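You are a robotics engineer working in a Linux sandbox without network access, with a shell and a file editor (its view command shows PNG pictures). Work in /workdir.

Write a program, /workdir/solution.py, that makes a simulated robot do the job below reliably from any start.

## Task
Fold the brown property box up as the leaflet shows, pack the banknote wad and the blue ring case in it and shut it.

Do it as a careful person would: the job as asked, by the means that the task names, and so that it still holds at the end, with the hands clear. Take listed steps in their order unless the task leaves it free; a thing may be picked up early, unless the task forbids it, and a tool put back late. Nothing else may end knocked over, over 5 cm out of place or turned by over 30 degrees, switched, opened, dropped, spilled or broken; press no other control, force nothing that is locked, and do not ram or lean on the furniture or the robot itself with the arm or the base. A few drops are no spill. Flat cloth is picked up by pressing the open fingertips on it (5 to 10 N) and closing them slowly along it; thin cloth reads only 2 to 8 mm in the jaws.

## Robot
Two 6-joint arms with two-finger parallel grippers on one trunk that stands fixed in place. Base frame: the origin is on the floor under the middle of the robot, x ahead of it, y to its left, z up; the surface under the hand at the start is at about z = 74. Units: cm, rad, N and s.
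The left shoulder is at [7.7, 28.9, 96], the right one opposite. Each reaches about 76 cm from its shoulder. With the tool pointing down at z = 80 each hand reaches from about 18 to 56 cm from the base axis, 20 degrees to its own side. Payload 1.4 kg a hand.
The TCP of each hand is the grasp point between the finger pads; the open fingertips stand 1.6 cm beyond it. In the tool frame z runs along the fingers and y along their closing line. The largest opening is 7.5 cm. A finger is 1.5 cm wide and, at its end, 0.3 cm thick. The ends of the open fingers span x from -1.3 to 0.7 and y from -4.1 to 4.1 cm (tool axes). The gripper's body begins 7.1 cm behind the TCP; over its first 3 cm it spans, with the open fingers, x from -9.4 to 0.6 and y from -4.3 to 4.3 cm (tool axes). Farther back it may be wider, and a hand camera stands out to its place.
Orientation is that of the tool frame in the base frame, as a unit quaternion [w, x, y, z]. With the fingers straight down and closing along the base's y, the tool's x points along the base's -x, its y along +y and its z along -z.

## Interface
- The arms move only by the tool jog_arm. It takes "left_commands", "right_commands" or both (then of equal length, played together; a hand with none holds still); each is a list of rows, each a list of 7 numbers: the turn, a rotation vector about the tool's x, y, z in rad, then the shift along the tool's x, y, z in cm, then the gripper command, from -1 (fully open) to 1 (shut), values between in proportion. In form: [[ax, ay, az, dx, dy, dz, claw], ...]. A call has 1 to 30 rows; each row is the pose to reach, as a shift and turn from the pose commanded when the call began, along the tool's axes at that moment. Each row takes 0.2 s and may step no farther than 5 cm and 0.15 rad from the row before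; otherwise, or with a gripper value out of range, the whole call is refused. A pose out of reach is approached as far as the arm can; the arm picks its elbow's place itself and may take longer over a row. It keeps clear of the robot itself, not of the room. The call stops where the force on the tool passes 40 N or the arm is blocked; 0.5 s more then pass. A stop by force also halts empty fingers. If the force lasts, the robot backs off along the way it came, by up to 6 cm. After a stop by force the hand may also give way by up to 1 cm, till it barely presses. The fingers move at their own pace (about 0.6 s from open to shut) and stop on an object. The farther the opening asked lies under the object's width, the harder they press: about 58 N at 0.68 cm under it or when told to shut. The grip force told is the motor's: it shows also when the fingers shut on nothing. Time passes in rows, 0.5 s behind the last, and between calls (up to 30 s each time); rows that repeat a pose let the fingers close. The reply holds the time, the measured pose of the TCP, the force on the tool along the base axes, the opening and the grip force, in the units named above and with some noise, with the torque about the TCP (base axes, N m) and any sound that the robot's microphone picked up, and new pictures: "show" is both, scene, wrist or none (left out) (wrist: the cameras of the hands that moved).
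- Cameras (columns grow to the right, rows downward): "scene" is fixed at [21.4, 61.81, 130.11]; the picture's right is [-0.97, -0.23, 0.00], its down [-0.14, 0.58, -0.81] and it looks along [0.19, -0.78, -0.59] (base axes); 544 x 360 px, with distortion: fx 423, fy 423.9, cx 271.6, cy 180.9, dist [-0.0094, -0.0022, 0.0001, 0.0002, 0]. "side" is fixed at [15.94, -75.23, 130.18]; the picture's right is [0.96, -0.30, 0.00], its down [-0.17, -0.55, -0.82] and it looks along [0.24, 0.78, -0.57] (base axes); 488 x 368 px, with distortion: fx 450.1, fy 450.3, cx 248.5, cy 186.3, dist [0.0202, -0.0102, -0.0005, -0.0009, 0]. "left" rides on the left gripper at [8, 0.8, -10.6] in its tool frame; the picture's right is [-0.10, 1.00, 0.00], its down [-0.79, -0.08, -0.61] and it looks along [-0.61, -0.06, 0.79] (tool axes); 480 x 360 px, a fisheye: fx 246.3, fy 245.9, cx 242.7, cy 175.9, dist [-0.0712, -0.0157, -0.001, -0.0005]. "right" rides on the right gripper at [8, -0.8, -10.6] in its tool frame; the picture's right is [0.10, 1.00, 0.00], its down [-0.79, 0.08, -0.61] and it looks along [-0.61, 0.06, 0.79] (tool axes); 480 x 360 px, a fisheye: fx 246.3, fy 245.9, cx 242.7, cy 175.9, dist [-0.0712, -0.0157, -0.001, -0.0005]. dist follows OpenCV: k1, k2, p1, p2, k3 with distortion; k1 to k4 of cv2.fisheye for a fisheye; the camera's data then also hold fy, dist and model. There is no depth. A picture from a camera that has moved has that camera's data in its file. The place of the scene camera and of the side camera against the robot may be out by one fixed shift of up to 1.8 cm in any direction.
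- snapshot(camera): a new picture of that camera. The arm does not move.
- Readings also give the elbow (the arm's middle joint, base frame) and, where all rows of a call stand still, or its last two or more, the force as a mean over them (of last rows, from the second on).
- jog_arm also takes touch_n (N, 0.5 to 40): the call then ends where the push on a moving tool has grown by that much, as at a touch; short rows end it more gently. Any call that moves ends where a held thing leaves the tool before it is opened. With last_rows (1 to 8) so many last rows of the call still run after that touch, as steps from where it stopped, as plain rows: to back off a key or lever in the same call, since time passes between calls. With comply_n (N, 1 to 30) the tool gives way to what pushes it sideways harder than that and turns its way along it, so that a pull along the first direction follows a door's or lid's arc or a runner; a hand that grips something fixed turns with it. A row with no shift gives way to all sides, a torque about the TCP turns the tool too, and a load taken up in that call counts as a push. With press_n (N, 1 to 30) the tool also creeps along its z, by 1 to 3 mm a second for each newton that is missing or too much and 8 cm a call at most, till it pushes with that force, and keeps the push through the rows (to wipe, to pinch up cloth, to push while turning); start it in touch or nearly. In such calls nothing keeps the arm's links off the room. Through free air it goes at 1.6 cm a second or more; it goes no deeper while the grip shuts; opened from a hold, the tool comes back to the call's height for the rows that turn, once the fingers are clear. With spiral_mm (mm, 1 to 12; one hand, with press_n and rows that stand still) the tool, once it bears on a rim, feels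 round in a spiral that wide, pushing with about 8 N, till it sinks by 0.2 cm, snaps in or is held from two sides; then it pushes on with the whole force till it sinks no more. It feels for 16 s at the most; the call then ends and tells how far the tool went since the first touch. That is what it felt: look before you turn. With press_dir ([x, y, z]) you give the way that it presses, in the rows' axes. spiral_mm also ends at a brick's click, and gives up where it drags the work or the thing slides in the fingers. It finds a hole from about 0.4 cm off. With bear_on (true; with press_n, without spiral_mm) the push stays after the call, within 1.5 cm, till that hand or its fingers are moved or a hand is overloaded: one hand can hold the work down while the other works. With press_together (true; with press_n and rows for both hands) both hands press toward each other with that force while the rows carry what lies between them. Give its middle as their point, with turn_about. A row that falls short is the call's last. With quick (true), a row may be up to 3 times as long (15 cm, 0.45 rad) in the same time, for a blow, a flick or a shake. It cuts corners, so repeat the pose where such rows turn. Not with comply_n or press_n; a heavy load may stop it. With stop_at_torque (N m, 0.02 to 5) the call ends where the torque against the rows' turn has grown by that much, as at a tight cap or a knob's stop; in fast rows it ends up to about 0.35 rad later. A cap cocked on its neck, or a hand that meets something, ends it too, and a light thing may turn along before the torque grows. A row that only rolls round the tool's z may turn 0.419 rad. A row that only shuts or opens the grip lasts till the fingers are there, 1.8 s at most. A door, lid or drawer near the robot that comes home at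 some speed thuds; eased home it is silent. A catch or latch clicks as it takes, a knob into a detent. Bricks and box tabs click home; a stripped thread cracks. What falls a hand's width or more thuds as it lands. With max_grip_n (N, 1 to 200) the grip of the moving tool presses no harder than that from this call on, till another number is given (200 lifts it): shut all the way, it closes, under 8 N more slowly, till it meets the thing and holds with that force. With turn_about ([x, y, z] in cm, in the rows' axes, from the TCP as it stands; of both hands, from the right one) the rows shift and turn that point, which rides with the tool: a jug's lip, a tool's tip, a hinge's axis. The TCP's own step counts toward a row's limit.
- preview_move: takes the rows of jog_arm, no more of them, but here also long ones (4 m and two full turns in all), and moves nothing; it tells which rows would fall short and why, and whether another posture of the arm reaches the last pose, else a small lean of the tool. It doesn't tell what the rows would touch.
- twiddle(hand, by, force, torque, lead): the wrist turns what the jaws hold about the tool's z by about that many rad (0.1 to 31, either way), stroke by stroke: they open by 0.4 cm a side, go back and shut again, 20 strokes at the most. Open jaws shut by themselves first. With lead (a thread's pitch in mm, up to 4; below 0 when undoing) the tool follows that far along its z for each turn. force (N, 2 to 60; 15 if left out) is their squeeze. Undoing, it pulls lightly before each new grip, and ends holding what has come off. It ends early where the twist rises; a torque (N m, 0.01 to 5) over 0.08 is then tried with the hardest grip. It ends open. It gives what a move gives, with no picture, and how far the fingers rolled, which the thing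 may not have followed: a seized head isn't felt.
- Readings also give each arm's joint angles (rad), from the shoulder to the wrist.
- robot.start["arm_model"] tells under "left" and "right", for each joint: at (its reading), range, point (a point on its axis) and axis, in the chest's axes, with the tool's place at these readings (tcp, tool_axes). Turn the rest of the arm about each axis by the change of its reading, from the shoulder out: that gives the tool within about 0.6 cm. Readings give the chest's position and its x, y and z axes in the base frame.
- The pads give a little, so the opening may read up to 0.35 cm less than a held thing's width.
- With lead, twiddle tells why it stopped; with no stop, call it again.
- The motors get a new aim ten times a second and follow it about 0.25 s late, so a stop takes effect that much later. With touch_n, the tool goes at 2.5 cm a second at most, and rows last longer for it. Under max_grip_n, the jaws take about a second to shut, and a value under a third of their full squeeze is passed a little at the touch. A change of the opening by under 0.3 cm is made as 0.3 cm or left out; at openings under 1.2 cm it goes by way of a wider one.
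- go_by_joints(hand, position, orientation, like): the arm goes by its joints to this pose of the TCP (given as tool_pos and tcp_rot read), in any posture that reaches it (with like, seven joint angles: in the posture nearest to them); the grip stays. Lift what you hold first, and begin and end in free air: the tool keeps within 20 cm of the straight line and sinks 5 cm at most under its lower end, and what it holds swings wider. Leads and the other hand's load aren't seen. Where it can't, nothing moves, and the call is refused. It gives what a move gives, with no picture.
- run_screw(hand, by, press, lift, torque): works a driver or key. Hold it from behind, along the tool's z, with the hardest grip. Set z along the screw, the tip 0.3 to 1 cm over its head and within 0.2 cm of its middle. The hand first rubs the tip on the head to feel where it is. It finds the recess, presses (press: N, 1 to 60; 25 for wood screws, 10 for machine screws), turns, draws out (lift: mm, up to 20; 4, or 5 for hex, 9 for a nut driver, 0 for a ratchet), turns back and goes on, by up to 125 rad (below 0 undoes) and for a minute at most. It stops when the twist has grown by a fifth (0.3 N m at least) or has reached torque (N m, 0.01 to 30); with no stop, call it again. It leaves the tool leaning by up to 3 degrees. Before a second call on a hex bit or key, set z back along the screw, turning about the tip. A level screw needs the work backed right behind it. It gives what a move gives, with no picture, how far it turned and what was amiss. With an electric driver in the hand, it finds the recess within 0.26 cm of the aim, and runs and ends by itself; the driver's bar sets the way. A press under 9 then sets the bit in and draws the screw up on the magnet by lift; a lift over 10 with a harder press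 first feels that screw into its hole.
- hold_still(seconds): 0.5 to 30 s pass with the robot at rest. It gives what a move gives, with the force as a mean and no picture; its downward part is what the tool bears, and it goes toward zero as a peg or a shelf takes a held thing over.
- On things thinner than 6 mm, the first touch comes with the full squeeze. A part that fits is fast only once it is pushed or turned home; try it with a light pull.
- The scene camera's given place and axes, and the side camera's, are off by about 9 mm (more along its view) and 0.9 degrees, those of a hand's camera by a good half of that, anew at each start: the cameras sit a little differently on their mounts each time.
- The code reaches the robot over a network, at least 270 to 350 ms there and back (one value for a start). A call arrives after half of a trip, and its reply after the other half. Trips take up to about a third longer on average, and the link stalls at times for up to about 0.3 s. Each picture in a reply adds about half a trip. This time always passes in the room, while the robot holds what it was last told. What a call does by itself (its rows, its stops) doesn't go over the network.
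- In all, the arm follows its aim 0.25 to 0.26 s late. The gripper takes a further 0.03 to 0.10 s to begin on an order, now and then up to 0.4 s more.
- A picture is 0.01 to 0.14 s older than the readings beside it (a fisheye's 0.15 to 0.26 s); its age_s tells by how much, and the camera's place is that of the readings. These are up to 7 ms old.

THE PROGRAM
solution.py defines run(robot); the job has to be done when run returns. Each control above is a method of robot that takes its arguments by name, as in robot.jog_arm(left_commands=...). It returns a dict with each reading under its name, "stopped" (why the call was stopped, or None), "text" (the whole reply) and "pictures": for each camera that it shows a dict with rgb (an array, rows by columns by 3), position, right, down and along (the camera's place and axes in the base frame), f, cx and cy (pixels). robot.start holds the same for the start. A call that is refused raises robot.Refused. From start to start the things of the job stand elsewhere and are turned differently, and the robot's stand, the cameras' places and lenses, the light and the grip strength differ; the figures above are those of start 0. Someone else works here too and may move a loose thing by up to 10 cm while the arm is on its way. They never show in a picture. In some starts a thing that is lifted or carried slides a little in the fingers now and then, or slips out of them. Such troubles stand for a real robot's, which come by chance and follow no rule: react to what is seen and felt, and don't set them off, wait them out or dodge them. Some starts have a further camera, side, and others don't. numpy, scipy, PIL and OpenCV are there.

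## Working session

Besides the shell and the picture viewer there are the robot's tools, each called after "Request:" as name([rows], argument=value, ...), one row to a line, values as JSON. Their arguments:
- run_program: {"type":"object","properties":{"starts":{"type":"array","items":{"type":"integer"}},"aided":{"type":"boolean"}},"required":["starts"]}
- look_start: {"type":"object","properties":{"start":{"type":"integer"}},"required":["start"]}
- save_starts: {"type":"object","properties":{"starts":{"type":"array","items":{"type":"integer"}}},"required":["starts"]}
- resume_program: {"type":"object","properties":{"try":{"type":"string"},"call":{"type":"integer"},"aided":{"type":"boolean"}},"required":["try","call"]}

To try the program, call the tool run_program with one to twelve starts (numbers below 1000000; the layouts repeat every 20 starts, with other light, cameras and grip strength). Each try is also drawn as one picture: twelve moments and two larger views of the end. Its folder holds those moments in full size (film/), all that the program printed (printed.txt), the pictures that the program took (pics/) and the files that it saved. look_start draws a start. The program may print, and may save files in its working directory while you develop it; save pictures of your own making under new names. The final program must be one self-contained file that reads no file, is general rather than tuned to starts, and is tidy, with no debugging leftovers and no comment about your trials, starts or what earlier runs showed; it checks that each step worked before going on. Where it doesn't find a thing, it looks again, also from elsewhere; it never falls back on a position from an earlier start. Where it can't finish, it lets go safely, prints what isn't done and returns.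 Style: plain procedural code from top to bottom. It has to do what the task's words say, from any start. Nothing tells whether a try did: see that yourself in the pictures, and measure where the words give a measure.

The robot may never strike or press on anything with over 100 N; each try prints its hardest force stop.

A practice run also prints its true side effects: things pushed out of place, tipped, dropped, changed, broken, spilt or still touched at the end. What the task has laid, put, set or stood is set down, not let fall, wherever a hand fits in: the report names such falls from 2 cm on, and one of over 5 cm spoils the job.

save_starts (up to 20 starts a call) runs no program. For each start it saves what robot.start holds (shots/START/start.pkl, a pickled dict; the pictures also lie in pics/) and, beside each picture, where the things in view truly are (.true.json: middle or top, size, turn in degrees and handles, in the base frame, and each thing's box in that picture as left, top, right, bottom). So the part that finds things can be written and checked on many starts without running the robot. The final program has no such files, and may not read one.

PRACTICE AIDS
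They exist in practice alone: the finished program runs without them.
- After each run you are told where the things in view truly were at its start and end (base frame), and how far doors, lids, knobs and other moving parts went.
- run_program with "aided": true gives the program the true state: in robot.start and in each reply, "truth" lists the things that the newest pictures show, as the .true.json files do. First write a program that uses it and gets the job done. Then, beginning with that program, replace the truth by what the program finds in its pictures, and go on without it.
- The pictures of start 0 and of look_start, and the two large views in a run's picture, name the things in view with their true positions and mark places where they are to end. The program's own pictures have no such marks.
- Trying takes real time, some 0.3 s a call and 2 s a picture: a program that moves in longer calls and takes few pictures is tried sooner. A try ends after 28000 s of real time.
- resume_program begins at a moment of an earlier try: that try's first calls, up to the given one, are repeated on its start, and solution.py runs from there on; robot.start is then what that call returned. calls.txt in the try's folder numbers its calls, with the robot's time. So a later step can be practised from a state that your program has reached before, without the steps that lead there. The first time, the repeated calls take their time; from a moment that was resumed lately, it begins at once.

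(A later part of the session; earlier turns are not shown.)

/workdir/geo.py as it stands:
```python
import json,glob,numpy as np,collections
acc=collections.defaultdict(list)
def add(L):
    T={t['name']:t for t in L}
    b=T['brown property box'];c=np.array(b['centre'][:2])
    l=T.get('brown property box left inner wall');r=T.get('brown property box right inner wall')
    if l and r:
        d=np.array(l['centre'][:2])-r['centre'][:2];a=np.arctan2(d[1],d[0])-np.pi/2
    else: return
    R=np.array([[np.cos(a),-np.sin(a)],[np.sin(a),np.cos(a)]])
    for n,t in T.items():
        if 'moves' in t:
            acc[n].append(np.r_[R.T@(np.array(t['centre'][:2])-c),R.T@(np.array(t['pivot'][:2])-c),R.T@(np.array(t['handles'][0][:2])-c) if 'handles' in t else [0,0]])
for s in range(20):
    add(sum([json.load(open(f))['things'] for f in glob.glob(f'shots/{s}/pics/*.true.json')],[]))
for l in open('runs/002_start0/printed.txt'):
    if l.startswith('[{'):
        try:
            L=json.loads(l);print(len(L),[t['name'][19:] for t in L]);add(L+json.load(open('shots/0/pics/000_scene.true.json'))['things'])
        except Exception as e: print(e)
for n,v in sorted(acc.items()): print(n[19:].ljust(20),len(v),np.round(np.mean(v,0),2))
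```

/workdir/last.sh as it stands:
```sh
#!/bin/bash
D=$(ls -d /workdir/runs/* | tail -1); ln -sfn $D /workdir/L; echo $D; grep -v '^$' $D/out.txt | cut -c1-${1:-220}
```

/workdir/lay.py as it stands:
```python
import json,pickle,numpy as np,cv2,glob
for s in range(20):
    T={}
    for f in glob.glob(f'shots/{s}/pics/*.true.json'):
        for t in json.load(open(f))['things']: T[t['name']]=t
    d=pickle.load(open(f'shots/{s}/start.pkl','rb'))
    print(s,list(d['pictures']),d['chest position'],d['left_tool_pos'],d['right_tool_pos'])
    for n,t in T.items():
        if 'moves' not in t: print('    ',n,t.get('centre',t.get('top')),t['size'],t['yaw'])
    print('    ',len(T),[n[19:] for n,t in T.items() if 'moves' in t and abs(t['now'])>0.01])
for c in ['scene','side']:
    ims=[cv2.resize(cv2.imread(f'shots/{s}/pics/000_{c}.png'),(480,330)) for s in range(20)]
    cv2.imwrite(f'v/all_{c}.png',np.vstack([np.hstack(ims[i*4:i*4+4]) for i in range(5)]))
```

View /workdir/v/a.png

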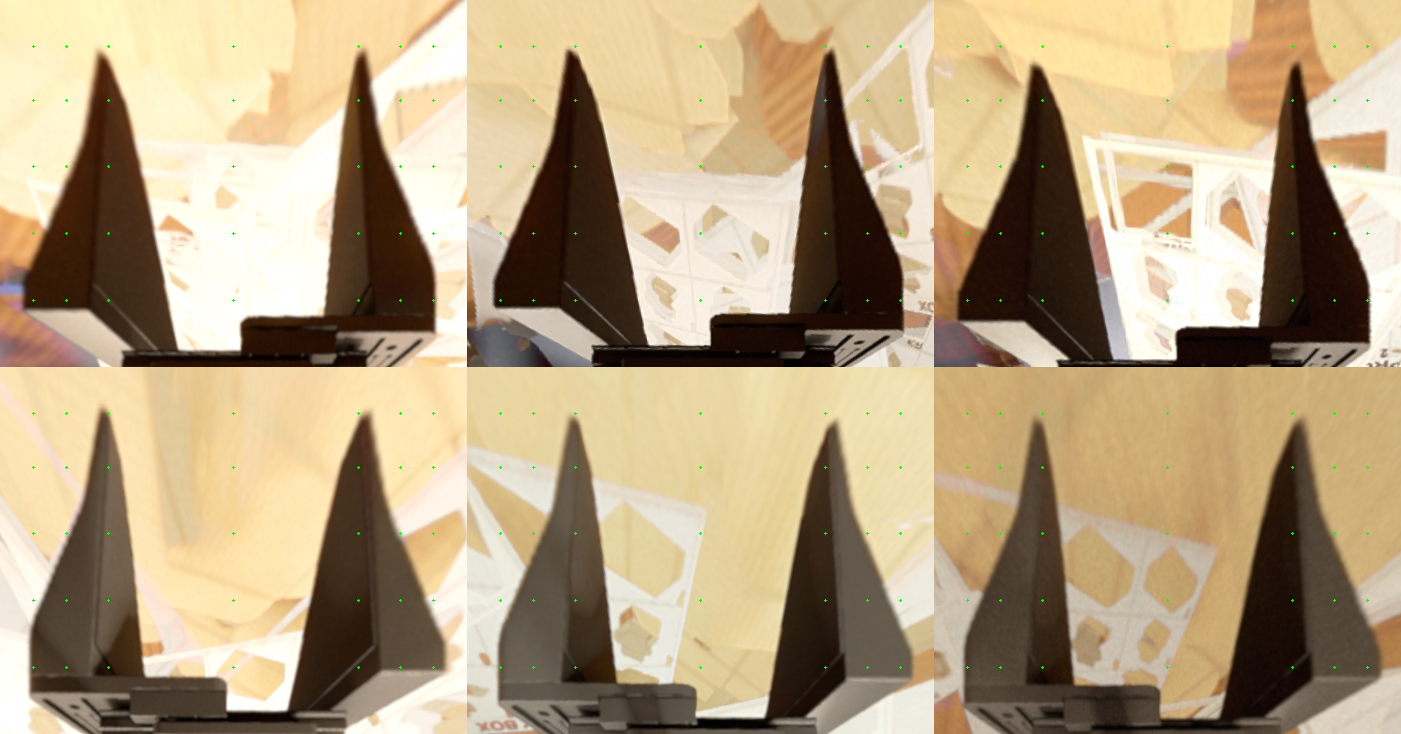

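```bash
cd /workdir && mkdir -p old src && mv e?.py t?.py geo.py lay.py old/ && cp kin.py mot.py dbg.py old/ && rm mot.py dbg.py kin.py
cat > src/a_arm.py <<'E'
"""Folds a roll-end mailer box, packs the banknote wad and the ring case in it and shuts it.

Lengths are in cm. The box frame has its origin under the middle of the box's floor, with u (x) toward
the lid, v (y) to the left and z up.
"""
import cv2
import numpy as np
from scipy.ndimage import map_coordinates
from scipy.optimize import least_squares
from scipy.spatial.transform import Rotation

EX, EY, EZ = np.eye(3)
HANDS = ('left', 'right')
SIDE = {'left': 1.0, 'right': -1.0}
OTHER = {'left': 'right', 'right': 'left'}
TABLE = 74.0

# All that is known of the robot and the box; filled in by begin().
S = {}


class Failed(Exception):
    """A step could not be done."""


# ---------------------------------------------------------------- geometry

def unit(v):
    v = np.asarray(v, float)
    return v / (np.linalg.norm(v, axis=-1, keepdims=True) + 1e-12)


def rot(v):
    return cv2.Rodrigues(np.asarray(v, float))[0]


def rotvec(R):
    return Rotation.from_matrix(R).as_rotvec()


def turn(axis, deg):
    return rot(np.asarray(axis, float) * np.radians(deg))


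def frame(R=np.eye(3), p=(0, 0, 0)):
    T = np.eye(4)
    T[:3, :3] = R
    T[:3, 3] = p
    return T


def inv(T):
    return frame(T[:3, :3].T, -T[:3, :3].T @ T[:3, 3])


def apply(T, P):
    return np.asarray(P, float) @ T[:3, :3].T + T[:3, 3]


def hinge(point, axis, rad):
    R = rot(np.asarray(axis, float) * rad)
    return frame(R, np.asarray(point, float) - R @ np.asarray(point, float))


def nudge(x):
    """A small motion given as three angles in degrees and a shift."""
    return frame(rot(np.radians(x[:3])), x[3:6])


def on_table(x, y, deg):
    return frame(turn(EZ, deg), [x, y, TABLE])


def place_of(T):
    return np.array([T[0, 3], T[1, 3], np.degrees(np.arctan2(T[1, 0], T[0, 0]))])


def corners(xs, ys, zs):
    return np.array([(x, y, z) for x in xs for y in ys for z in zs], float)


# ---------------------------------------------------------------- arms

LIVE = [0, 1, 3, 4, 5, 6]  # the joints that can move
TIP = 1.6  # from the TCP to the fingertips
OPEN = 7.5
# Sections of a finger: tool z, tool x of its flared edge, thickness.
FINGER = [(1.6, -0.5, 0.3), (0.3, -1.3, 0.52), (-1.5, -2.5, 0.95), (-4.5, -5.5, 2.15), (-6.3, -9.4, 2.35)]


def load_arm(start, h):
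    m = start['arm_model'][h]
    chest = np.array(start['chest position'])
    axes = Rotation.from_matrix(np.array(m['tool_axes']).T).as_matrix()
    return dict(at=np.array(m['at'])[LIVE], range=np.array(m['range'])[LIVE], axis=unit(m['axis'])[LIVE],
                point=np.array(m['point'])[LIVE] + chest, tool=frame(axes, np.array(m['tcp']) + chest))


def chain(h, q):
    """The TCP's pose, its Jacobian and a point on each joint's axis."""
    arm = S['arm'][h]
    T = np.eye(4)
    points, axes = np.empty((6, 3)), np.empty((6, 3))
    for i in range(6):
        points[i], axes[i] = apply(T, arm['point'][i]), T[:3, :3] @ arm['axis'][i]
        T = T @ hinge(arm['point'][i], arm['axis'][i], q[i] - arm['at'][i])
    T = T @ arm['tool']
    return T, np.vstack([np.cross(axes, T[:3, 3] - points).T, axes.T]), points


def fk(h, q):
    return chain(h, q)[0]


def ik(h, T, q=None):
    """Joint angles for a TCP pose, and the least distance to a joint's end (negative: out of reach)."""
    arm = S['arm'][h]
    if q is None:
        wrist = apply(T, [-4.4, 0, -16.6]) - arm['point'][0]
        bearing = np.arctan2(wrist[1], wrist[0])
        local = rot(-bearing * EZ) @ T[:3, :3]
        n = np.cross(local[:, 2], EY)
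        roll = np.arctan2(local[:, 1] @ n, -local[:, 0] @ n)
        q = [-SIDE[h] * bearing, 0.8, 1.4, 0.7, 1.57, -SIDE[h] * roll]
    q = np.array(q, float)
    for _ in range(40):
        F, J, _ = chain(h, q)
        error = np.r_[T[:3, 3] - F[:3, 3], 20 * rotvec(T[:3, :3] @ F[:3, :3].T)]
        if np.linalg.norm(error) < 2e-3:
            return q, float(np.minimum(q - arm['range'][:, 0], arm['range'][:, 1] - q).min())
        J[3:] *= 20
        step = np.linalg.solve(J.T @ J + 0.05 * np.eye(6), J.T @ error)
        q += step * min(1.0, 0.4 / np.abs(step).max())
        q[2] = max(q[2], 0.02)
    return q, -1.0


def hand_pieces(h, gap):
    """The hand as convex pieces in the tool frame: fingers, body, motor, camera."""
    pieces = []
    for s in (1, -1):
        cuts = [corners((x, 0.6), (s * gap / 2, s * (gap / 2 + t)), (z,)) for z, x, t in FINGER]
        pieces += [np.vstack(pair) for pair in zip(cuts, cuts[1:])]
    return pieces + [corners((-9.4, 0.6), (-4.5, 4.5), (-10.1, -6.3)), corners((-7.6, -1.2), (-3.2, 3.2), (-20, -10.1)),
                     corners((7, 10.5), SIDE[h] * 0.8 + np.array([-1.6, 1.6]), (-13.5, -10))]


E
cat > src/b_move.py <<'E'
# ---------------------------------------------------------------- motion

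# Per joint: stiffness (N m / rad), and the lag from friction, sag and play (rad).
STIFF = np.array([80.0, 75.0, 80.0, 10.0, 11.0, 10.0])
DRAG = np.array([4.0, 12.0, 8.0, 6.0, 8.0, 6.5]) / 1000
SAG = np.array([-0.5, 1.0, -4.5, 1.3, -1.3, -0.5]) / 1000
PLAY = np.array([2.5, 0, 0, 0, 0, 0]) / 1000


def read_pose(h):
    w, x, y, z = S['now'][h + '_tcp_rot']
    return frame(Rotation.from_quat([x, y, z, w]).as_matrix(), S['now'][h + '_tool_pos'])


def joints(h):
    """The joint angles as read, less the play on the side they were last moved from."""
    return np.array(S['now'][h + '_joint angles'])[LIVE] - PLAY * S['way'][h]


def tool(h):
    return fk(h, joints(h) + S['offset'][h])


def tip(h):
    """Where the point between the fingertips is, in the box frame."""
    return apply(inv(S['box']) @ tool(h), [0, 0, TIP])


def gap_of(h):
    return S['now'][h + '_finger_gap']


def aim(z, x):
    """The orientation with the fingers along z and the camera toward x."""
    z = unit(z)
    x = unit(np.asarray(x, float) - z * (z @ np.asarray(x, float)))
    return np.column_stack([x, np.cross(z, x), z])


def at(p, R, gap=0.0, push=(0, 0, 0), base=None):
    """A waypoint: fingertip point, orientation, opening and push (N), given in the box frame or in base."""
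    B = S['box'] if base is None else base
    return apply(B, p), B[:3, :3] @ R, float(gap), B[:3, :3] @ np.asarray(push, float)


def tcp(point):
    p, R = point[:2]
    return frame(R, p - TIP * R[:, 2])


def reaches(h, point, room=0.04):
    return ik(h, tcp(point))[1] > room + np.abs(S['offset'][h]).max()


def mix(a, b, s):
    return (a[0] + s * (b[0] - a[0]), a[1] @ rot(s * rotvec(a[1].T @ b[1])),
            a[2] + s * (b[2] - a[2]), a[3] + s * (b[3] - a[3]))


def resync(h, gap):
    S['cmd'][h] = read_pose(h)
    T = tool(h)
    S['want'][h] = (apply(T, [0, 0, TIP]), T[:3, :3], gap, np.zeros(3))


def commands(h, path):
    """The poses to command so that the soft, rubbing joints follow the path and push as it asks."""
    q, _ = ik(h, tcp(S['want'][h]), joints(h))
    limits = S['arm'][h]['range']
    way = S['way'][h]
    plan = []
    for point in path:
        before, (q, room) = q, ik(h, tcp(point), q)
        if room < -0.1:
            raise Failed(f'the {h} hand cannot reach {np.round(point[0])}')
        way = np.clip(way + (q - before) / 0.002, -1, 1)
        torque = chain(h, q)[1].T @ np.r_[point[3], np.cross(TIP * point[1][:, 2], point[3])] / 100
        order = q - S['offset'][h] + way * (DRAG + PLAY) + SAG + torque / STIFF
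        plan.append((fk(h, np.clip(order, limits[:, 0] + 0.01, limits[:, 1] - 0.01)), point[2], way))
    return plan


def play(paths, show=None, **options):
    """Moves the hands along paths of equal length. False if the motion was cut short."""
    plans = {h: commands(h, path) for h, path in paths.items()}
    count = len(next(iter(paths.values())))
    for first in range(0, count, 30):
        last = min(count, first + 30) - 1
        for h, plan in plans.items():
            moves = [(inv(S['cmd'][h]) @ T, gap) for T, gap, _ in plan[first:last + 1]]
            options[h + '_commands'] = [np.r_[rotvec(D[:3, :3]), D[:3, 3], np.clip(1 - 2 * gap / OPEN, -1, 1)].tolist()
                                        for D, gap in moves]
        if show and last == count - 1:
            options['show'] = show
        S['now'] = S['robot'].jog_arm(**options)
        S['heard'] += S['now']['text']
        short = S['now']['stopped'] or 'out of reach' in S['now']['text']
        for h in paths:
            S['cmd'][h], gap, S['way'][h] = plans[h][last]
            S['want'][h] = paths[h][last]
            if short:
                resync(h, gap)
                S['adrift'].add(h)
        if short:
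            return False
    return True


def go(ways, step=1.0, rest=1, **options):
    """Walks each hand through its waypoints, in straight lines and in step with the other."""
    paths = {h: [] for h in ways}
    here = {h: S['want'][h] for h in ways}
    for points in zip(*ways.values()):
        goal = dict(zip(ways, points))
        rows = 1
        for h in ways:
            a, b = here[h], goal[h]
            rows = max(rows, np.linalg.norm(b[0] - a[0]) / step, abs(b[2] - a[2]) / (2 * step),
                       np.linalg.norm(rotvec(a[1].T @ b[1])) / min(0.1, 0.15 * step) + np.linalg.norm(b[3] - a[3]) / 4)
        rows = int(np.ceil(rows))
        for h in ways:
            paths[h] += [mix(here[h], goal[h], (i + 1) / rows) for i in range(rows)]
        here = goal
    return play({h: paths[h] + [here[h]] * rest for h in ways}, **options)


def swing(ways, rest=1, **options):
    """Takes each hand through free air to its waypoints, turning the joints evenly."""
    paths = {}
    for h, points in ways.items():
        paths[h] = []
        q = ik(h, tcp(S['want'][h]), joints(h))[0]
        for point in points:
            goal, room = ik(h, tcp(point))
            if room < -0.1:
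                raise Failed(f'the {h} hand cannot reach {np.round(point[0])}')
            poses = [fk(h, q + s * (goal - q)) for s in np.linspace(0, 1, 7)]
            rate = max(max(np.linalg.norm(b[:3, 3] - a[:3, 3]) / 3.2, np.linalg.norm(rotvec(a[:3, :3].T @ b[:3, :3])) / 0.1)
                       for a, b in zip(poses, poses[1:]))
            for s in np.linspace(0, 1, int(6 * rate) + 2)[1:]:
                T = fk(h, q + s * (goal - q))
                paths[h].append((apply(T, [0, 0, TIP]), T[:3, :3], point[2], np.zeros(3)))
            q = goal
    count = max(map(len, paths.values())) + rest
    return play({h: path + path[-1:] * (count - len(path)) for h, path in paths.items()}, **options)


def home(h):
    return at([27, SIDE[h] * 34, TABLE + 16], aim(-EZ, -EX), OPEN, base=np.eye(4))


def begin(robot):
    start = robot.start
    S.clear()
    S.update(robot=robot, now=start, heard='', cmd={}, want={}, adrift=set(), views=[], places=[], tips={}, bright={},
             arm={h: load_arm(start, h) for h in HANDS}, way={h: np.zeros(6) for h in HANDS},
             offset={h: np.zeros(6) for h in HANDS}, slip={name: np.zeros(6) for name in start['pictures']},
             fold={name: 0.0 for name in PANELS})
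    S['mount'] = {h: inv(read_pose(h)) @ given_pose(start['pictures'][h]) for h in HANDS}
    for h in HANDS:
        resync(h, gap_of(h))


E
cat > src/c_see.py <<'E'
# ---------------------------------------------------------------- the box

CARD = 0.15
DEEP, WIDE, HIGH = 4.86, 8.58, 5.0  # half depth, half width and height of the box
EAR, WING = 8.35, 7.8  # v of the creases of the ears and the lid's wings
LID = 9.47


def both_halves(half):
    return half + [(u, -v) for u, v in half[::-1] if v]


def list_panels():
    """name: (parent, point on the crease, its axis, outline), all on the flat blank."""
    panels = {
        'floor': (None, (0, 0), EX, both_halves([(-DEEP, WIDE), (DEEP, WIDE)])),
        'front': ('floor', (-DEEP, 0), EY, both_halves([(-8.8, 0), (-9.1, 0.7), (-9.86, 1), (-9.86, EAR), (-DEEP, EAR)])),
        'back': ('floor', (DEEP, 0), -EY, both_halves([(DEEP, EAR), (9.86, EAR)])),
        'lid': ('back', (9.86, 0), -EY, both_halves([(9.86, WING), (19.33, WING)])),
        'tuck': ('lid', (19.33, 0), -EY, both_halves([(19.33, 7.35), (22.2, 7.35), (22.9, 7.15), (23.6, 6.5), (23.85, 5.7)]))}
    ear = [(5.1, EAR), (5.1, 12.4), (5.5, 12.8), (8.1, 12.8), (9.65, 10.2), (9.65, EAR)]
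    wing = [(10.1, WING), (10.2, 8.5), (10.9, 9.75), (12.4, 11.05), (14.1, 12.0), (17.38, 12.0), (18.93, WING)]
    for h in HANDS:
        s = SIDE[h]
        for name, parent, v, outline in [
                ('outer', 'floor', WIDE, [(-4.9, WIDE), (-4.9, 13.58), (4.9, 13.58), (4.9, WIDE)]),
                ('top', h + ' outer', 13.58, [(-4.62, 13.58), (-4.62, 14.05), (4.62, 14.05), (4.62, 13.58)]),
                ('inner', h + ' top', 14.05, [(-4.62, 14.05), (-4.33, 18.85), (4.33, 18.85), (4.62, 14.05)]),
                ('front ear', 'front', EAR, [(-u, v) for u, v in ear[::-1]]),
                ('back ear', 'back', EAR, ear),
                ('wing', 'lid', WING, wing)]:
            panels[f'{h} {name}'] = (parent, (0, s * v), s * EX, [(a, s * b) for a, b in outline[::int(s)]])
    return {name: (parent, np.r_[point, CARD / 2], axis, np.c_[outline, np.full(len(outline), CARD / 2)])
            for name, (parent, point, axis, outline) in panels.items()}


PANELS = list_panels()


def panel_poses(fold):
    poses = {None: np.eye(4)}
    for name, (parent, point, axis, _) in PANELS.items():
        poses[name] = poses[parent] @ hinge(point, axis, np.radians(fold[name]))
    return poses


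def rim(outline, spacing=0.4):
    """Points along a closed outline that runs clockwise, and the way it runs there."""
    points, ways = [], []
    for a, b in zip(outline, np.roll(outline, -1, 0)):
        length = np.linalg.norm(b - a)
        if length > 1:
            for s in np.linspace(0.3, length - 0.3, int(length / spacing)):
                points.append(a + s * (b - a) / length)
                ways.append((b - a) / length)
    return np.array(points).reshape(-1, 3), np.array(ways).reshape(-1, 3)


def blank_rim():
    """The rim of the flat blank, where bare table lies beside it."""
    outlines = [panel[3] for panel in PANELS.values()]
    points, ways = (np.vstack(part) for part in zip(*map(rim, outlines)))
    free = [all(cv2.pointPolygonTest(o[:, :2].astype(np.float32), (u, v), False) < 0 for o in outlines)
            for u, v, _ in points + 0.5 * np.cross(EZ, ways)]
    return points[free] + CARD / 2 * EZ, ways[free]


BLANK_RIM = blank_rim()


# ---------------------------------------------------------------- pictures

def given_pose(picture):
    axes = np.array([picture['right'], picture['down'], picture['along']]).T
    return frame(Rotation.from_matrix(axes).as_matrix(), picture['position'])


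def camera_pose(view, offset=None, slip=None):
    name = view['name']
    slip = nudge((slip or S['slip'])[name])
    if name not in HANDS:
        return view['given'] @ slip
    return fk(name, view['joints'][name] + (offset or S['offset'])[name]) @ S['mount'][name] @ slip


def project(view, T, P):
    """Pixels of the points P in a camera at T; far off the picture for points it cannot see."""
    x, y, z = np.moveaxis((np.asarray(P, float) - T[:3, 3]) @ T[:3, :3], -1, 0)
    k = view['dist']
    r = np.hypot(x, y) + 1e-12
    angle = np.arctan2(r, z)
    if view['fisheye']:
        t2 = np.minimum(angle, 1.25) ** 2
        d = angle * (1 + t2 * (k[0] + t2 * (k[1] + t2 * (k[2] + t2 * k[3]))))
    else:
        d = np.tan(np.minimum(angle, 1.4))
        r2 = np.minimum(d * d, 1.0)
        d = d * (1 + r2 * (k[0] + r2 * (k[1] + r2 * k[4])))
    return np.stack([d * x / r, d * y / r], -1) * view['focal'] + view['centre']


def sample(image, pixels, order=1):
    return map_coordinates(image, [pixels[..., 1], pixels[..., 0]], order=order)


def make_view(name, picture):
    """A picture with its lens, the robot's posture, and its hue where it shows card or wood."""
    rgb = cv2.GaussianBlur(np.asarray(picture['rgb'], np.float32), (0, 0), 0.7)
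    red, green, blue = np.moveaxis(rgb, -1, 0)
    warm = (red - blue > 25) & (red - blue > 0.2 * red)
    return dict(name=name, given=given_pose(picture), fisheye=picture.get('model') == 'fisheye',
                dist=np.r_[picture.get('dist', []), np.zeros(5)], centre=np.array([picture['cx'], picture['cy']]),
                focal=np.array([picture['f'], picture.get('fy', picture['f'])]),
                joints={h: joints(h) for h in HANDS}, gaps={h: gap_of(h) for h in HANDS}, rgb=rgb,
                hue=(green - blue) / (np.abs(red - blue) + 3), warm=cv2.erode(warm.astype(np.uint8), np.ones((3, 3))))


def look(*names):
    return [make_view(name, S['robot'].snapshot(camera=name)['pictures'][name]) for name in names]


def fixed_cameras():
    return [name for name in S['slip'] if name not in HANDS]


def unhidden(view):
    """1 where neither hand nor arm can be in the picture."""
    T = camera_pose(view)
    mask = np.ones(view['hue'].shape, np.uint8)
    for h in HANDS:
        pose, _, points = chain(h, view['joints'][h] + S['offset'][h])
        pieces = [apply(pose, piece) for piece in hand_pieces(h, view['gaps'][h])]
        if h == view['name']:
            pieces = pieces[:-2]
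        else:
            ball = corners(*[(-3.2, 3.2)] * 3)
            pieces += [np.vstack([a + ball, b + ball]) for a, b in zip(points[1:4], points[2:5])]
            pieces.append(apply(pose, corners((-1, 8), (-1, 1), (-15, -12))))
        for piece in pieces:
            pixels = project(view, T, piece)
            if ((piece - T[:3, 3]) @ T[:3, 2]).min() > 0.5:
                cv2.fillConvexPoly(mask, cv2.convexHull(pixels.round().astype(np.int32)), 0)
    return cv2.erode(mask, np.ones((7, 7)))


def plan_view(view, image, origin, size, pitch, z=TABLE):
    """The image laid on a level plane; rows run along y, columns along x."""
    x, y = np.meshgrid(origin[0] + pitch * np.arange(size[0]), origin[1] + pitch * np.arange(size[1]))
    pixels = project(view, camera_pose(view), np.stack([x, y, np.full(x.shape, z)], -1))
    return cv2.remap(image.astype(np.float32), pixels.astype(np.float32), None, cv2.INTER_LINEAR)


# ---------------------------------------------------------------- the flat blank, which also calibrates the arms

AREA = ((0.0, -70.0), (200, 280), 0.5)  # origin, size and pitch of the map on which things are sought


def card_map(view):
    """On the table's plane: up to 1 where the picture shows card, down to -1 where it shows wood."""
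    valid = plan_view(view, view['warm'] * unhidden(view), *AREA) > 0.99
    hue = plan_view(view, view['hue'], *AREA)
    valid &= hue > 0.25
    if valid.sum() < 500:
        return np.zeros_like(hue)
    return (np.clip((hue - np.percentile(hue[valid], 45) - 0.07) / 0.05, -1, 1) * valid).astype(np.float32)


def match_blank(card, angles, near=None):
    """The place (x, y, degrees) at which the blank's shape fits the map best, and how well (up to 1)."""
    (x0, y0), _, pitch = AREA
    best = (-np.inf, None)
    for angle in angles:
        shape = np.zeros((121, 121), np.uint8)
        for panel in PANELS.values():
            cv2.fillPoly(shape, [((panel[3] @ turn(EZ, angle).T)[:, :2] / pitch + 60).round().astype(np.int32)], 1)
        ring = cv2.dilate(shape, cv2.getStructuringElement(cv2.MORPH_ELLIPSE, (15, 15))) - shape
        score = cv2.filter2D(card, -1, (shape / shape.sum() - ring / ring.sum()) / 2, borderType=cv2.BORDER_CONSTANT)
        y, x = np.indices(score.shape) * pitch + np.array([y0, x0])[:, None, None]
        if near is not None:
            score[np.hypot(x - near[0], y - near[1]) > 7] = -np.inf
        k = np.unravel_index(score.argmax(), score.shape)
        if score[k] > best[0]:
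            best = (score[k], np.array([x[k], y[k], angle]))
    return best


def rim_edges(view, T, usable, span):
    """For the rim's points: the nearby step from card to wood, the normal in the picture, whether one is found."""
    points, ways = BLANK_RIM
    pixels = project(view, T, points)
    along = unit(project(view, T, points + 0.01 * ways) - pixels)
    normals = np.c_[along[:, 1], -along[:, 0]]
    steps = np.arange(-span - 2, span + 2.1, 0.5)
    lines = pixels[:, None] + steps[None, :, None] * normals[:, None]
    hue = sample(view['hue'], lines)
    drop = (hue[:, :-4] - hue[:, 4:]) * sample(usable, lines, 0)[:, 2:-2]
    i, k = np.arange(len(points)), drop[:, 1:-1].argmax(1) + 1
    before, peak, after = drop[i, k - 1], drop[i, k], drop[i, k + 1]
    found = (peak > 0.03) & (before > 0) & (after > 0) & (hue[i, k + 4] > 0.25)
    shift = steps[k + 2] + 0.25 * np.clip((after - before) / (2 * peak - before - after + 1e-9), -1, 1)
    return pixels + shift[:, None] * normals, normals, found


def fit_blank(view, T, spans):
    """The camera's pose in the blank's frame, with its weights, or None where the rim is not seen well."""
    usable = cv2.erode(view['warm'], np.ones((3, 3))) * unhidden(view)
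    for span in spans:
        edges, normals, found = rim_edges(view, T, usable, span)
        if found.sum() < 60:
            return None

        def misfit(x):
            off = ((project(view, T @ nudge(x), BLANK_RIM[0][found]) - edges[found]) * normals[found]).sum(1)
            return np.r_[off, 0.1 * x]
        fit = least_squares(misfit, np.zeros(6), loss='cauchy', f_scale=span / 5, max_nfev=20)
        T = T @ nudge(fit.x)
    close = np.abs(fit.fun[:-6]) < 1.0
    if close.sum() < 60 or close.mean() < 0.7:
        return None
    spread = 1.5 * np.linalg.inv(fit.jac.T @ fit.jac) + np.diag([0.1] * 3 + [0.05] * 3) ** 2
    return T, np.linalg.cholesky(np.linalg.inv(spread)).T


def note_fingertips(view):
    """Finds the open fingertips, dark against the brightest background that the hand's camera has had."""
    h = view['name']
    bright = S['bright'][h] = np.maximum(S['bright'].get(h, 0), view['rgb'][..., 0])
    S['tips'][h] = []
    for s in (1, -1):
        point = np.array([0.6, s * 3.9, 1.52])
        x, y = project(view, S['mount'][h], point).round().astype(int)
        patch = cv2.resize(bright[y - 28:y + 28, x - 28:x + 28], None, fx=4, fy=4, interpolation=cv2.INTER_LINEAR)
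        dark, light = np.percentile(patch, [2, 70])
        count, labels = cv2.connectedComponents((patch < (dark + light) / 2).astype(np.uint8))
        rows, columns = np.nonzero(labels == np.bincount(labels[-1], minlength=2)[1:].argmax() + 1)
        if count > 1 and dark < 0.65 * light and rows.min() > 8 and np.ptp(columns[rows < rows.min() + 20]) < 48:
            apex = np.array([columns[rows < rows.min() + 6].mean(), rows.min()])
            S['tips'][h].append((point, (apex + 0.5) / 4 - 0.5 + [x - 28, y - 28]))


def calibrate():
    """Fits joint offsets, camera mounts and the blank's places to all the views of the flat blank."""
    names = list(S['slip'])
    lens = {view['name']: view for view in S['views']}
    spread = np.r_[[1, 0.6, 0.7, 2.5, 2.5, 2.5] * 2,
                   np.concatenate([[0.35] * 6 if name in HANDS else [0.7] * 3 + [1.2] * 3 for name in names])]

    def unpack(x):
        return dict(zip(HANDS, x[:12].reshape(2, 6))), dict(zip(names, x[12:len(spread)].reshape(-1, 6))), \
            list(x[len(spread):].reshape(-1, 3))

    def misfit(x):
        offset, slip, places = unpack(x)
        parts = [0.7 * x[:len(spread)] / spread]
        for view in S['views']:
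            D = inv(on_table(*places[view['place']]) @ view['fit']) @ camera_pose(view, offset, slip)
            parts.append(view['weights'] @ np.r_[np.degrees(cv2.Rodrigues(D[:3, :3])[0][:, 0]), D[:3, 3]])
        for h in set(S['tips']) & set(lens):
            parts += [(project(lens[h], S['mount'][h] @ nudge(slip[h]), point) - pixel) / 0.7 for point, pixel in S['tips'][h]]
        return np.concatenate(parts)
    x = np.concatenate([S['offset'][h] for h in HANDS] + [S['slip'][name] for name in names] + S['places'])
    fit = least_squares(misfit, x, loss='soft_l1', f_scale=2, max_nfev=12)
    postures = {h: ik(h, tcp(S['want'][h]), joints(h))[0] - S['offset'][h] for h in HANDS}
    S['offset'], S['slip'], S['places'] = unpack(fit.x)
    S['box'] = on_table(*S['places'][-1])
    for h in HANDS:
        T = fk(h, postures[h] + S['offset'][h])
        S['want'][h] = (apply(T, [0, 0, TIP]), T[:3, :3]) + S['want'][h][2:]
    note('calibrate', len(S['views']), np.sqrt(np.mean(fit.fun ** 2)), S['places'][-1], S['offset'])


def add_view(view, rough=False):
    """Fits the flat blank in a view and keeps the result for calibrate()."""
    place = S['places'][-1]
    scale = 1.0 if view['name'] in HANDS else 0.5
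    if view['name'] in HANDS and view['gaps'][view['name']] > OPEN - 0.1:
        note_fingertips(view)
    if rough:
        place = match_blank(card_map(view), place[2] + np.arange(-9, 10, 3), place)[1]
    fit = fit_blank(view, inv(on_table(*place)) @ camera_pose(view), np.maximum(3, scale * np.array([24, 16, 10, 6, 4, 3])))
    if fit:
        kept = {key: value for key, value in view.items() if key not in ('rgb', 'hue', 'warm')}
        S['views'].append(dict(kept, fit=fit[0], weights=fit[1], place=len(S['places']) - 1))
    return bool(fit)


def find_blank():
    """Looks over the table from several places until the blank is found. Gives the views."""
    views = [make_view(name, picture) for name, picture in S['now']['pictures'].items()]
    for x, y, lean in [(30, 20, 0.1), (36, 26, 0.3), (26, 14, 0.0)]:
        swing({h: [at([x, SIDE[h] * y, TABLE + 21], aim([lean, -0.1 * SIDE[h], -1], [-0.7, SIDE[h], 0]), OPEN, base=np.eye(4))]
               for h in HANDS}, rest=2)
        views += look(*S['slip'])
        cards = np.array([card_map(view) for view in views])
        score, place = match_blank(cards.sum(0) / np.maximum((cards != 0).sum(0), 1).astype(np.float32), range(-180, 180, 5))
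        note('blank', score, place)
        S['places'], S['views'] = [place], []
        if score > 0.3 and sum([add_view(view, rough=True) for view in views]) >= 2:
            calibrate()
            return views
    raise Failed('the flat box was not found')


def study_blank(poses):
    """Views the flat blank from several poses of each hand and calibrates on them."""
    for h in HANDS:
        mirror = np.array([1, SIDE[h], 1])
        base = frame(p=S['box'][:3, 3])
        swing({OTHER[h]: [home(OTHER[h])]})
        for p, z, x in poses:
            point = at(p * mirror, aim(z * mirror, x * mirror), OPEN, base=base)
            if reaches(h, point):
                swing({h: [point]}, rest=2)
                seen = add_view(look(h)[0])
                note('study', h, p, seen)
    calibrate()


E
cat > src/z_dbg.py <<'E'
import pickle, io, builtins, base64, zlib, traceback, time
np.set_printoptions(precision=2, suppress=True, linewidth=220)
OUT = io.StringIO()
LOG = []
SHORT = {'front wall': 'front', 'back wall': 'back', 'lid': 'lid', 'tuck flap': 'tuck'}
for _s in HANDS:
    for _n, _k in (('outer wall', 'outer'), ('wall top', 'top'), ('inner wall', 'inner'), ('front ear', 'front ear'), ('back ear', 'back ear'), ('lid wing', 'wing')):
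        SHORT[_s + ' ' + _n] = _s + ' ' + _k
TRUTH = {}
CALL0 = [0]


def print(*a, **k):
    builtins.print(*a, **k, file=OUT)


def note(*a):
    print(f'[{CALL0[0] + len(LOG)}]', *[round(float(x), 2) if isinstance(x, (float, np.floating)) else x for x in a])


def true_fold():
    return {SHORT[n[19:]]: t['now'] for n, t in TRUTH.items() if 'moves' in t}


def abbr(k):
    return ''.join(w[0] for w in k.split()).upper() if ' ' in k else k


def rep(tag='', *hands):
    b = TRUTH.get('brown property box')
    s = f"{tag} t={S['now']['t']:.0f}"
    if b:
        s += f" box {b['centre']} y{b['yaw'] + 90:.0f} t{b['tilt']} " + ' '.join(f'{abbr(k)}={v:.0f}' for k, v in sorted(true_fold().items()) if abs(v) > 0.5)
    for h in hands:
        s += f" | {h[0]} tip {tip(h)} err {tip(h) - apply(inv(S['box']), S['want'][h][0])} gap {gap_of(h)}"
    note(s)


class Spy:
    def __init__(self, robot):
        self.robot, self.start, self.Refused = robot, robot.start, robot.Refused

    def __getattr__(self, name):
        def call(**k):
            r = getattr(self.robot, name)(**k)
            if r.get('truth'):
                TRUTH.clear()
                TRUTH.update({t['name']: t for t in r['truth']})
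            e = dict({a: b for a, b in r.items() if a != 'pictures'}, call=name, pics=list(r.get('pictures') or {}))
            if e['pics']:
                e['S'] = pickle.dumps({a: ({x: y for x, y in b.items() if x not in ('pictures', 'truth')} if a == 'now' else b) for a, b in S.items() if a not in ('robot', 'bright', 'views', 'heard')})
            LOG.append(e)
            if name != 'snapshot':
                extra = [l for l in r['text'].split('\n') if not l.startswith(('t:', 'left_', 'right_', 'chest', 'stops so far', 'left joints', 'right joints'))]
                if extra: note('>>', extra)
            return r
        return call


def checkpoint(name):
    st = {a: b for a, b in S.items() if a not in ('robot', 'heard')}
    st['now'] = {a: b for a, b in S['now'].items() if a != 'pictures'}
    if name not in ('find', 'park', 'drag'): st['bright'] = {}
    st['heard'] = ''
    pickle.dump((CALL0[0] + len(LOG), st), open(f'ck_{name}.pkl', 'wb'))
    note('== before', name)


def run(robot):
    spy = Spy(robot)
    TRUTH.update({t['name']: t for t in robot.start.get('truth') or []})
    t0 = time.process_time()
    try:
        if RESUME:
            CALL0[0], st = pickle.loads(zlib.decompress(base64.b64decode(RESUME)))
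            S.update(st, robot=spy)
        else:
            begin(spy)
        names = [n for n, _ in STAGES]
        for name, stage in STAGES[names.index(FIRST) if FIRST else 0:]:
            checkpoint(name)
            if name == LAST: break
            stage()
            rep('after ' + name)
    except Exception:
        print(traceback.format_exc()[-900:])
    finally:
        note('cpu', time.process_time() - t0)
        pickle.dump(LOG, open('log.pkl', 'wb'))
        open('out.txt', 'w').write(OUT.getvalue())
E
cat > build.py <<'E'
#!/usr/bin/env python3
# build.py [first] [last] [rundir]  : dev build; resumes from checkpoint 'first' of rundir, stops before 'last'
import sys,glob,base64,zlib,pickle
a=sys.argv[1:]+['-']*3;first,last,run=[None if x=='-' else x for x in a[:3]]
src=''.join(open(f).read() for f in sorted(glob.glob('/workdir/src/*.py')))
res=None
if first:
    f=sorted(glob.glob(f'/workdir/runs/{run or ""}*/ck_{first}.pkl'))[-1];b=open(f,'rb').read();res=base64.b64encode(zlib.compress(b)).decode()
    print('resume',f.split('/')[-2],'call',pickle.loads(b)[0])
open('/workdir/solution.py','w').write(src+f'\nFIRST, LAST, RESUME = {first!r}, {last!r}, {res!r}\n')
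compile(src,'s','exec')
E
chmod +x build.py
cat > src/d_steps.py <<'E'
# ---------------------------------------------------------------- laying the blank out

# Fingertip point, way of the fingers and side of the camera, for the left hand.
STUDY = np.array([[(2, 8, 15), (0.1, -0.1, -1), (-0.3, 1, 0)],
                  [(6, 0, 11), (0.45, -0.1, -1), (-1, 0, 0)],
                  [(3, 2, 7), (0.1, -0.8, -1), (-1, 0, 0)],
                  [(6, 10, 7), (0.3, -1, -0.9), (-0.3, -1, 0)],
                  [(-7, 3, 7), (-0.25, -0.3, -1), (0, 1, 0)],
                  [(8, 4, 7), (0.5, -0.4, -1), (0.3, 1, 0)],
                  [(-2, 15, 7), (0.0, 0.2, -1), (-1, 0, 0)]])


def drag_blank(goal):
    """Slides the blank under the open fingertips of one hand."""
    B = S['box']
    h = 'left' if B[1, 3] > 0 else 'right'
    s = SIDE[h]
    R = aim([0.35, -0.35 * s, -1], [-1, s, 0])
    p = np.array([0, 3 * s, CARD])
    swing({OTHER[h]: [home(OTHER[h])], h: [at(p + 6 * EZ, R, OPEN)]})
    go({h: [at(p + EZ, R, OPEN), at(p, R, OPEN, -8 * EZ)]})
    rep('pressed', h)
    go({h: [at(p, R, OPEN, -8 * EZ, base=goal), at(p + 5 * EZ, R, OPEN, base=goal)]})
    S['places'].append(place_of(goal))
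    S['box'] = goal


def touch_test():
    for h in HANDS:
        s = SIDE[h]
        swing({OTHER[h]: [home(OTHER[h])]})
        for p, z, x in [((-7, 4 * s), (0, 0, -1), (0, s, 0)), ((0, 16 * s), (0, 0, -1), (-1, 0, 0)), ((2, 5 * s), (0, -0.7 * s, -1), (-1, 0, 0))]:
            R = aim(z, x)
            swing({h: [at([*p, 4], R)]})
            go({h: [at([*p, 1], R)]}); rep('air', h)
            go({h: [at([*p, 0.15], R, 0, -5 * EZ)]}, step=0.5); rep('touch', h)
            go({h: [at([*p, 4], R)]})
    r = S['robot'].preview_move(right_commands=[[0, 0, 0, 0, 0, 1, 1]]); note({k: v for k, v in r.items() if k != 'truth'})


STAGES = [('find', find_blank), ('drag', lambda: drag_blank(on_table(35, 0, 0))), ('study', lambda: study_blank(STUDY)), ('touch', touch_test), ('end', None)]
E
./build.py - end
```

```text
(no output)
```

Request:
run_program(starts=[13], aided=true)

```text
start 13: the program ran to its end; ended at 151 s after 65 calls; force stops 0; side effects: none; picture: runs/012_start13/film.png
truly, at the start (base frame, cm): brown property box middle [31.1, -2.1, 74.1], turned -105.0 degrees; banknote wad middle [44.8, 27.8, 74.9], turned 92.0 degrees; brown property box inside top [31.5, -2.2, 74.2], turned -105.0 degrees; blue ring case middle [43.9, -28.7, 75.2], turned 85.0 degrees; brown property box right back ear middle [35.4, -14.0, 74.1], turned to 0.0 degrees (shut 90.0, open 0.0); brown property box right lid wing middle [42.9, -15.1, 74.1], turned to 0.0 degrees (shut 90.0, open 0.0); brown property box right inner wall middle [26.9, -18.0, 74.1], turned to -0.0 degrees (shut 90.0, open 0.0); brown property box right wall top middle [27.6, -15.5, 74.1], turned to -0.0 degrees (shut 90.0, open 0.0); brown property box right outer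 wall middle [28.3, -12.8, 74.1], turned to -0.0 degrees (shut 90.0, open 0.0); brown property box left front ear middle [26.8, 9.8, 74.1], turned to -0.0 degrees (shut 90.0, open 0.0); brown property box left outer wall middle [33.9, 8.7, 74.1], turned to -0.0 degrees (shut 90.0, open 0.0); brown property box left wall top middle [34.6, 11.3, 74.1], turned to -0.0 degrees (shut 90.0, open 0.0); brown property box back wall middle [38.2, -3.9, 74.1], turned to -0.0 degrees (shut 90.0, open 0.0); brown property box lid middle [45.2, -5.8, 74.1], turned to -0.0 degrees (shut 90.0, open 0.0); brown property box front wall middle [24.0, -0.2, 74.1], turned to 0.0 degrees (shut 90.0, open 0.0); brown property box left inner wall middle [35.3, 13.9, 74.1], turned to -0.0 degrees (shut 90.0, open 0.0)
truly, at the end (base frame, cm): brown property box middle [31.8, -1.3, 74.1], turned -99.0 degrees; banknote wad middle [44.8, 27.8, 74.9], turned 92.0 degrees; brown property box inside top [32.2, -1.4, 74.2], turned -99.0 degrees; blue ring case middle [43.9, -28.7, 75.2], turned 85.0 degrees; brown property box right outer wall middle [30.1, -12.3, 74.1], turned to 0.1 degrees (shut 90.0, open 0.0); brown property box right back ear middle [37.3, -12.8, 74.1], turned to 0.0 degrees (shut 90.0, open 0.0); brown property box back wall middle [39.1, -2.5, 74.1], turned to 0.0 degrees (shut 90.0, open 0.0); brown property box right wall top middle [29.6, -15.0, 74.1], turned to -0.1 degrees (shut 90.0, open 0.0); brown property box right front ear middle [23.1, -10.4, 74.1], turned to 0.0 degrees (shut 90.0, open 0.0); brown property box front wall middle [24.6, -0.1, 74.1], turned to 0.0 degrees (shut 90.0, open 0.0); brown property box right inner wall middle [29.2, -17.6, 74.1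], turned to 0.1 degrees (shut 90.0, open 0.0); brown property box right lid wing middle [44.8, -13.1, 74.1], turned to 0.0 degrees (shut 90.0, open 0.0); brown property box lid middle [46.2, -3.7, 74.1], turned to 0.0 degrees (shut 90.0, open 0.0); brown property box left back ear middle [40.6, 7.8, 74.1], turned to 0.0 degrees (shut 90.0, open 0.0); brown property box left outer wall middle [33.6, 9.6, 74.1], turned to 0.1 degrees (shut 90.0, open 0.0); brown property box left front ear middle [26.4, 10.1, 74.1], turned to 0.0 degrees (shut 90.0, open 0.0)
truly, parts that move: brown property box right back ear turns from 90 (shut) to 0 (open) degrees: 0 at the start, 0 to 0 on the way, 0 at the end; brown property box right lid wing turns from 90 (shut) to 0 (open) degrees: 0 at the start, 0 to 0 on the way, 0 at the end; brown property box right inner wall turns from 90 (shut) to 0 (open) degrees: -0 at the start, -0 to 0.2 on the way, 0.1 at the end; brown property box right wall top turns from 90 (shut) to 0 (open) degrees: -0 at the start, -0.1 to -0 on the way, -0.1 at the end; brown property box right outer wall turns from 90 (shut) to 0 (open) degrees: -0 at the start, -0 to 0.1 on the way, 0.1 at the end; brown property box left front ear turns from 90 (shut) to 0 (open) degrees: -0 at the start, -0 to -0 on the way, 0 at the end; brown property box left outer wall turns from 90 (shut) to 0 (open) degrees: -0 at the start, -0 to 0.1 on the way, 0.1 at the end; brown property box left wall top turns from 90 (shut) to 0 (open) degrees: -0 at the start, -0 to -0 on the way, -0 at the end
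```

```bash
cd /workdir && ./last.sh 300; tail -3 L/calls.txt
```

```text
/workdir/runs/012_start13
[0] == before find
[5] blank 0.51 [ 31.5  -4.  -15. ]
[5] calibrate 6 2.47 [ 31.5  -4.  -15. ] {'left': array([ 0.01,  0.05, -0.  , -0.01,  0.01, -0.02]), 'right': array([-0.01, -0.02,  0.01,  0.  ,  0.05, -0.05])}
[5] after find t=3 box [31.1, -2.1, 74.1] y-15 t0 
[5] == before drag
[7] >> ["right hand out of reach, approached as far as the arm can: row 7 (row 7: the arm would meet the robot's body; short by 1.1 cm and 0.035 rad)"]
[7] pressed t=12 box [31.1, -2.1, 74.1] y-15 t0  | r tip [-0.12 -3.23  0.98] err [0. 0. 0.] gap 7.49
[8] after drag t=16 box [31.9, -1.3, 74.1] y-9 t0 
[8] == before study
[11] study left [ 2.  8. 15.] True
[13] study left [ 6.  0. 11.] False
[15] study left [3. 2. 7.] False
[17] study left [ 6. 10.  7.] False
[19] study left [-7.  3.  7.] False
[21] study left [8. 4. 7.] True
[23] study left [-2. 15.  7.] False
[26] study right [ 2.  8. 15.] True
[28] study right [ 6.  0. 11.] False
[30] study right [3. 2. 7.] True
[32] study right [ 6. 10.  7.] False
[34] study right [-7.  3.  7.] True
[36] study right [8. 4. 7.] True
[38] study right [-2. 15.  7.] False
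[38] calibrate 12 11.02 [34.85 -0.27 -0.2 ] {'left': array([-0.14,  0.13, -0.15,  0.13, -0.06, -0.03]), 'right': array([-0.  ,  0.11, -0.18,  0.08,  0.  , -0.17])}
[38] after study t=90 box [31.9, -1.3, 74.1] y-9 t0 
[38] == before touch
[41] air t=101 box [31.9, -1.3, 74.1] y-9 t0  | l tip [-7.1   3.93  0.9 ] err [-0.1  -0.07 -0.1 ] gap 0.0
[42] touch t=102 box [31.9, -1.3, 74.1] y-9 t0  | l tip [-7.38  4.21 -0.74] err [-0.38  0.21 -0.89] gap 0.0
[45] air t=110 box [31.9, -1.3, 74.1] y-9 t0  | l tip [-0.02 16.08  1.  ] err [-0.02  0.08 -0.  ] gap 0.0
[46] touch t=112 box [31.9, -1.3, 74.1] y-9 t0  | l tip [-0.12 16.31 -0.69] err [-0.12  0.31 -0.84] gap 0.0
[49] air t=118 box [31.9, -1.3, 74.1] y-9 t0  | l tip [1.84 5.1  0.87] err [-0.16  0.1  -0.13] gap 0.0
[50] touch t=119 box [31.9, -1.3, 74.1] y-9 t0  | l tip [ 1.42  5.63 -0.71] err [-0.58  0.63 -0.86] gap 0.0
[54] air t=131 box [31.9, -1.3, 74.1] y-9 t0  | r tip [-7.37 -4.    0.54] err [-0.37 -0.   -0.46] gap 0.0
[55] touch t=132 box [31.9, -1.3, 74.1] y-9 t0  | r tip [-7.53 -4.17 -0.27] err [-0.53 -0.17 -0.42] gap 0.0
[58] air t=140 box [31.9, -1.3, 74.1] y-9 t0  | r tip [ -0.18 -16.17   0.58] err [-0.18 -0.17 -0.42] gap 0.0
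[59] touch t=142 box [31.9, -1.3, 74.1] y-9 t0  | r tip [ -0.41 -16.21  -0.28] err [-0.41 -0.21 -0.43] gap 0.0
[62] air t=148 box [31.9, -1.3, 74.1] y-9 t0  | r tip [ 1.76 -5.33  0.41] err [-0.24 -0.33 -0.59] gap 0.0
[63] touch t=149 box [31.9, -1.3, 74.1] y-9 t0  | r tip [ 1.41 -5.75 -0.71] err [-0.59 -0.75 -0.86] gap 0.0
[65] >> ['every row is in reach']
[65] {'stopped': None, 'text': 'every row is in reach', 'every row is in reach': '', 'pictures': {}}
[65] after touch t=151 box [31.8, -1.3, 74.1] y-9 t0 
[65] == before end
[65] cpu 5.59
63 149.1 s jog_arm
64 151.0 s jog_arm
65 151.3 s preview_move
```

```bash
cd /workdir && python3 - <<'E'
import re
s=open('src/c_see.py').read()
s=s.replace("spread = np.r_[[1, 0.6, 0.7, 2.5, 2.5, 2.5] * 2,","spread = np.r_[np.radians([1, 0.6, 0.7, 2.5, 2.5, 2.5] * 2),")
s=s.replace("loss='soft_l1', f_scale=2, max_nfev=12)","loss='soft_l1', f_scale=2, x_scale='jac', max_nfev=20)")
open('src/c_see.py','w').write(s)
E
cat > src/e_exp.py <<'E'
def probe():
    rng = np.random.default_rng(0)
    I = np.eye(4)
    data = []

    def rows(h, Ts):
        return [np.r_[rotvec((inv(S['cmd'][h]) @ T)[:3, :3]), (inv(S['cmd'][h]) @ T)[:3, 3], 1].tolist() for T in Ts]

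    def rand(s):
        return aim([rng.uniform(-0.4, 1.0), -s * rng.uniform(-0.3, 1.2), -1], turn(EZ, -s * rng.uniform(-100, 130)) @ [-1, 0, 0])
    h = 'right'
    swing({'left': [at([30, 45, 92], aim(-EZ, -EX), 0, base=I)], 'right': [at([40, -25, 86], aim(-EZ, -EX), 0, base=I)]})
    while len(data) < 90:
        R = rand(-1); p = np.array([rng.uniform(38, 42), rng.uniform(-25, 3), rng.uniform(74, 84)])
        a, b = at(p, R, base=I), at(p - 26 * EX, R, base=I)
        if not reaches(h, a, 0.1): continue
        r = S['robot'].preview_move(right_commands=rows(h, [tcp(a), tcp(b)]))
        data.append(('body', a, b, r['text'], joints('left')))
    for Rl in (aim([0.1, -0.6, -1], -EX), aim([0.1, -0.3, -1], EY), aim([0.2, -0.8, -1], -EY)):
        swing({'left': [at([36, 6, 80], Rl, 0, base=I)]})
        n = len(data) + 40
        while len(data) < n:
            R = rand(-1); p = np.array([rng.uniform(30, 42), -24, rng.uniform(79, 86)])
            a, b = at(p, R, base=I), at(p + 30 * EY, R, base=I)
            if not reaches(h, a, 0.1) or not reaches(h, at(p + 25 * EY, R, base=I), 0.05): continue
            r = S['robot'].preview_move(right_commands=rows(h, [tcp(a), tcp(b)]))
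            data.append(('arm', a, b, r['text'], joints('left')))
    pickle.dump(data, open('probe.pkl', 'wb'))
    swing({'left': [home('left')]})
    for k in range(3):
        T = tcp(at([38 + k, -15 - 2 * k, 86 + k], rand(-1) if k == 0 else S['want'][h][1], base=I))
        x, y, z, w = Rotation.from_matrix(T[:3, :3]).as_quat()
        S['now'] = S['robot'].go_by_joints(hand=h, position=T[:3, 3].tolist(), orientation=[w, x, y, z])
        resync(h, 0); S['cmd'][h] = T
        note('gbj', read_pose(h)[:3, 3] - T[:3, 3], S['now']['t'])
        p, R = S['want'][h][:2]
        for d in ([1, 1, 1], [-1, -1, -1]):
            go({h: [at(p + d, R, base=I)]}); rep('x', h)


STAGES = [('find', find_blank), ('probe', probe), ('end', None)]
E
./build.py - end
```

```text
(no output)
```

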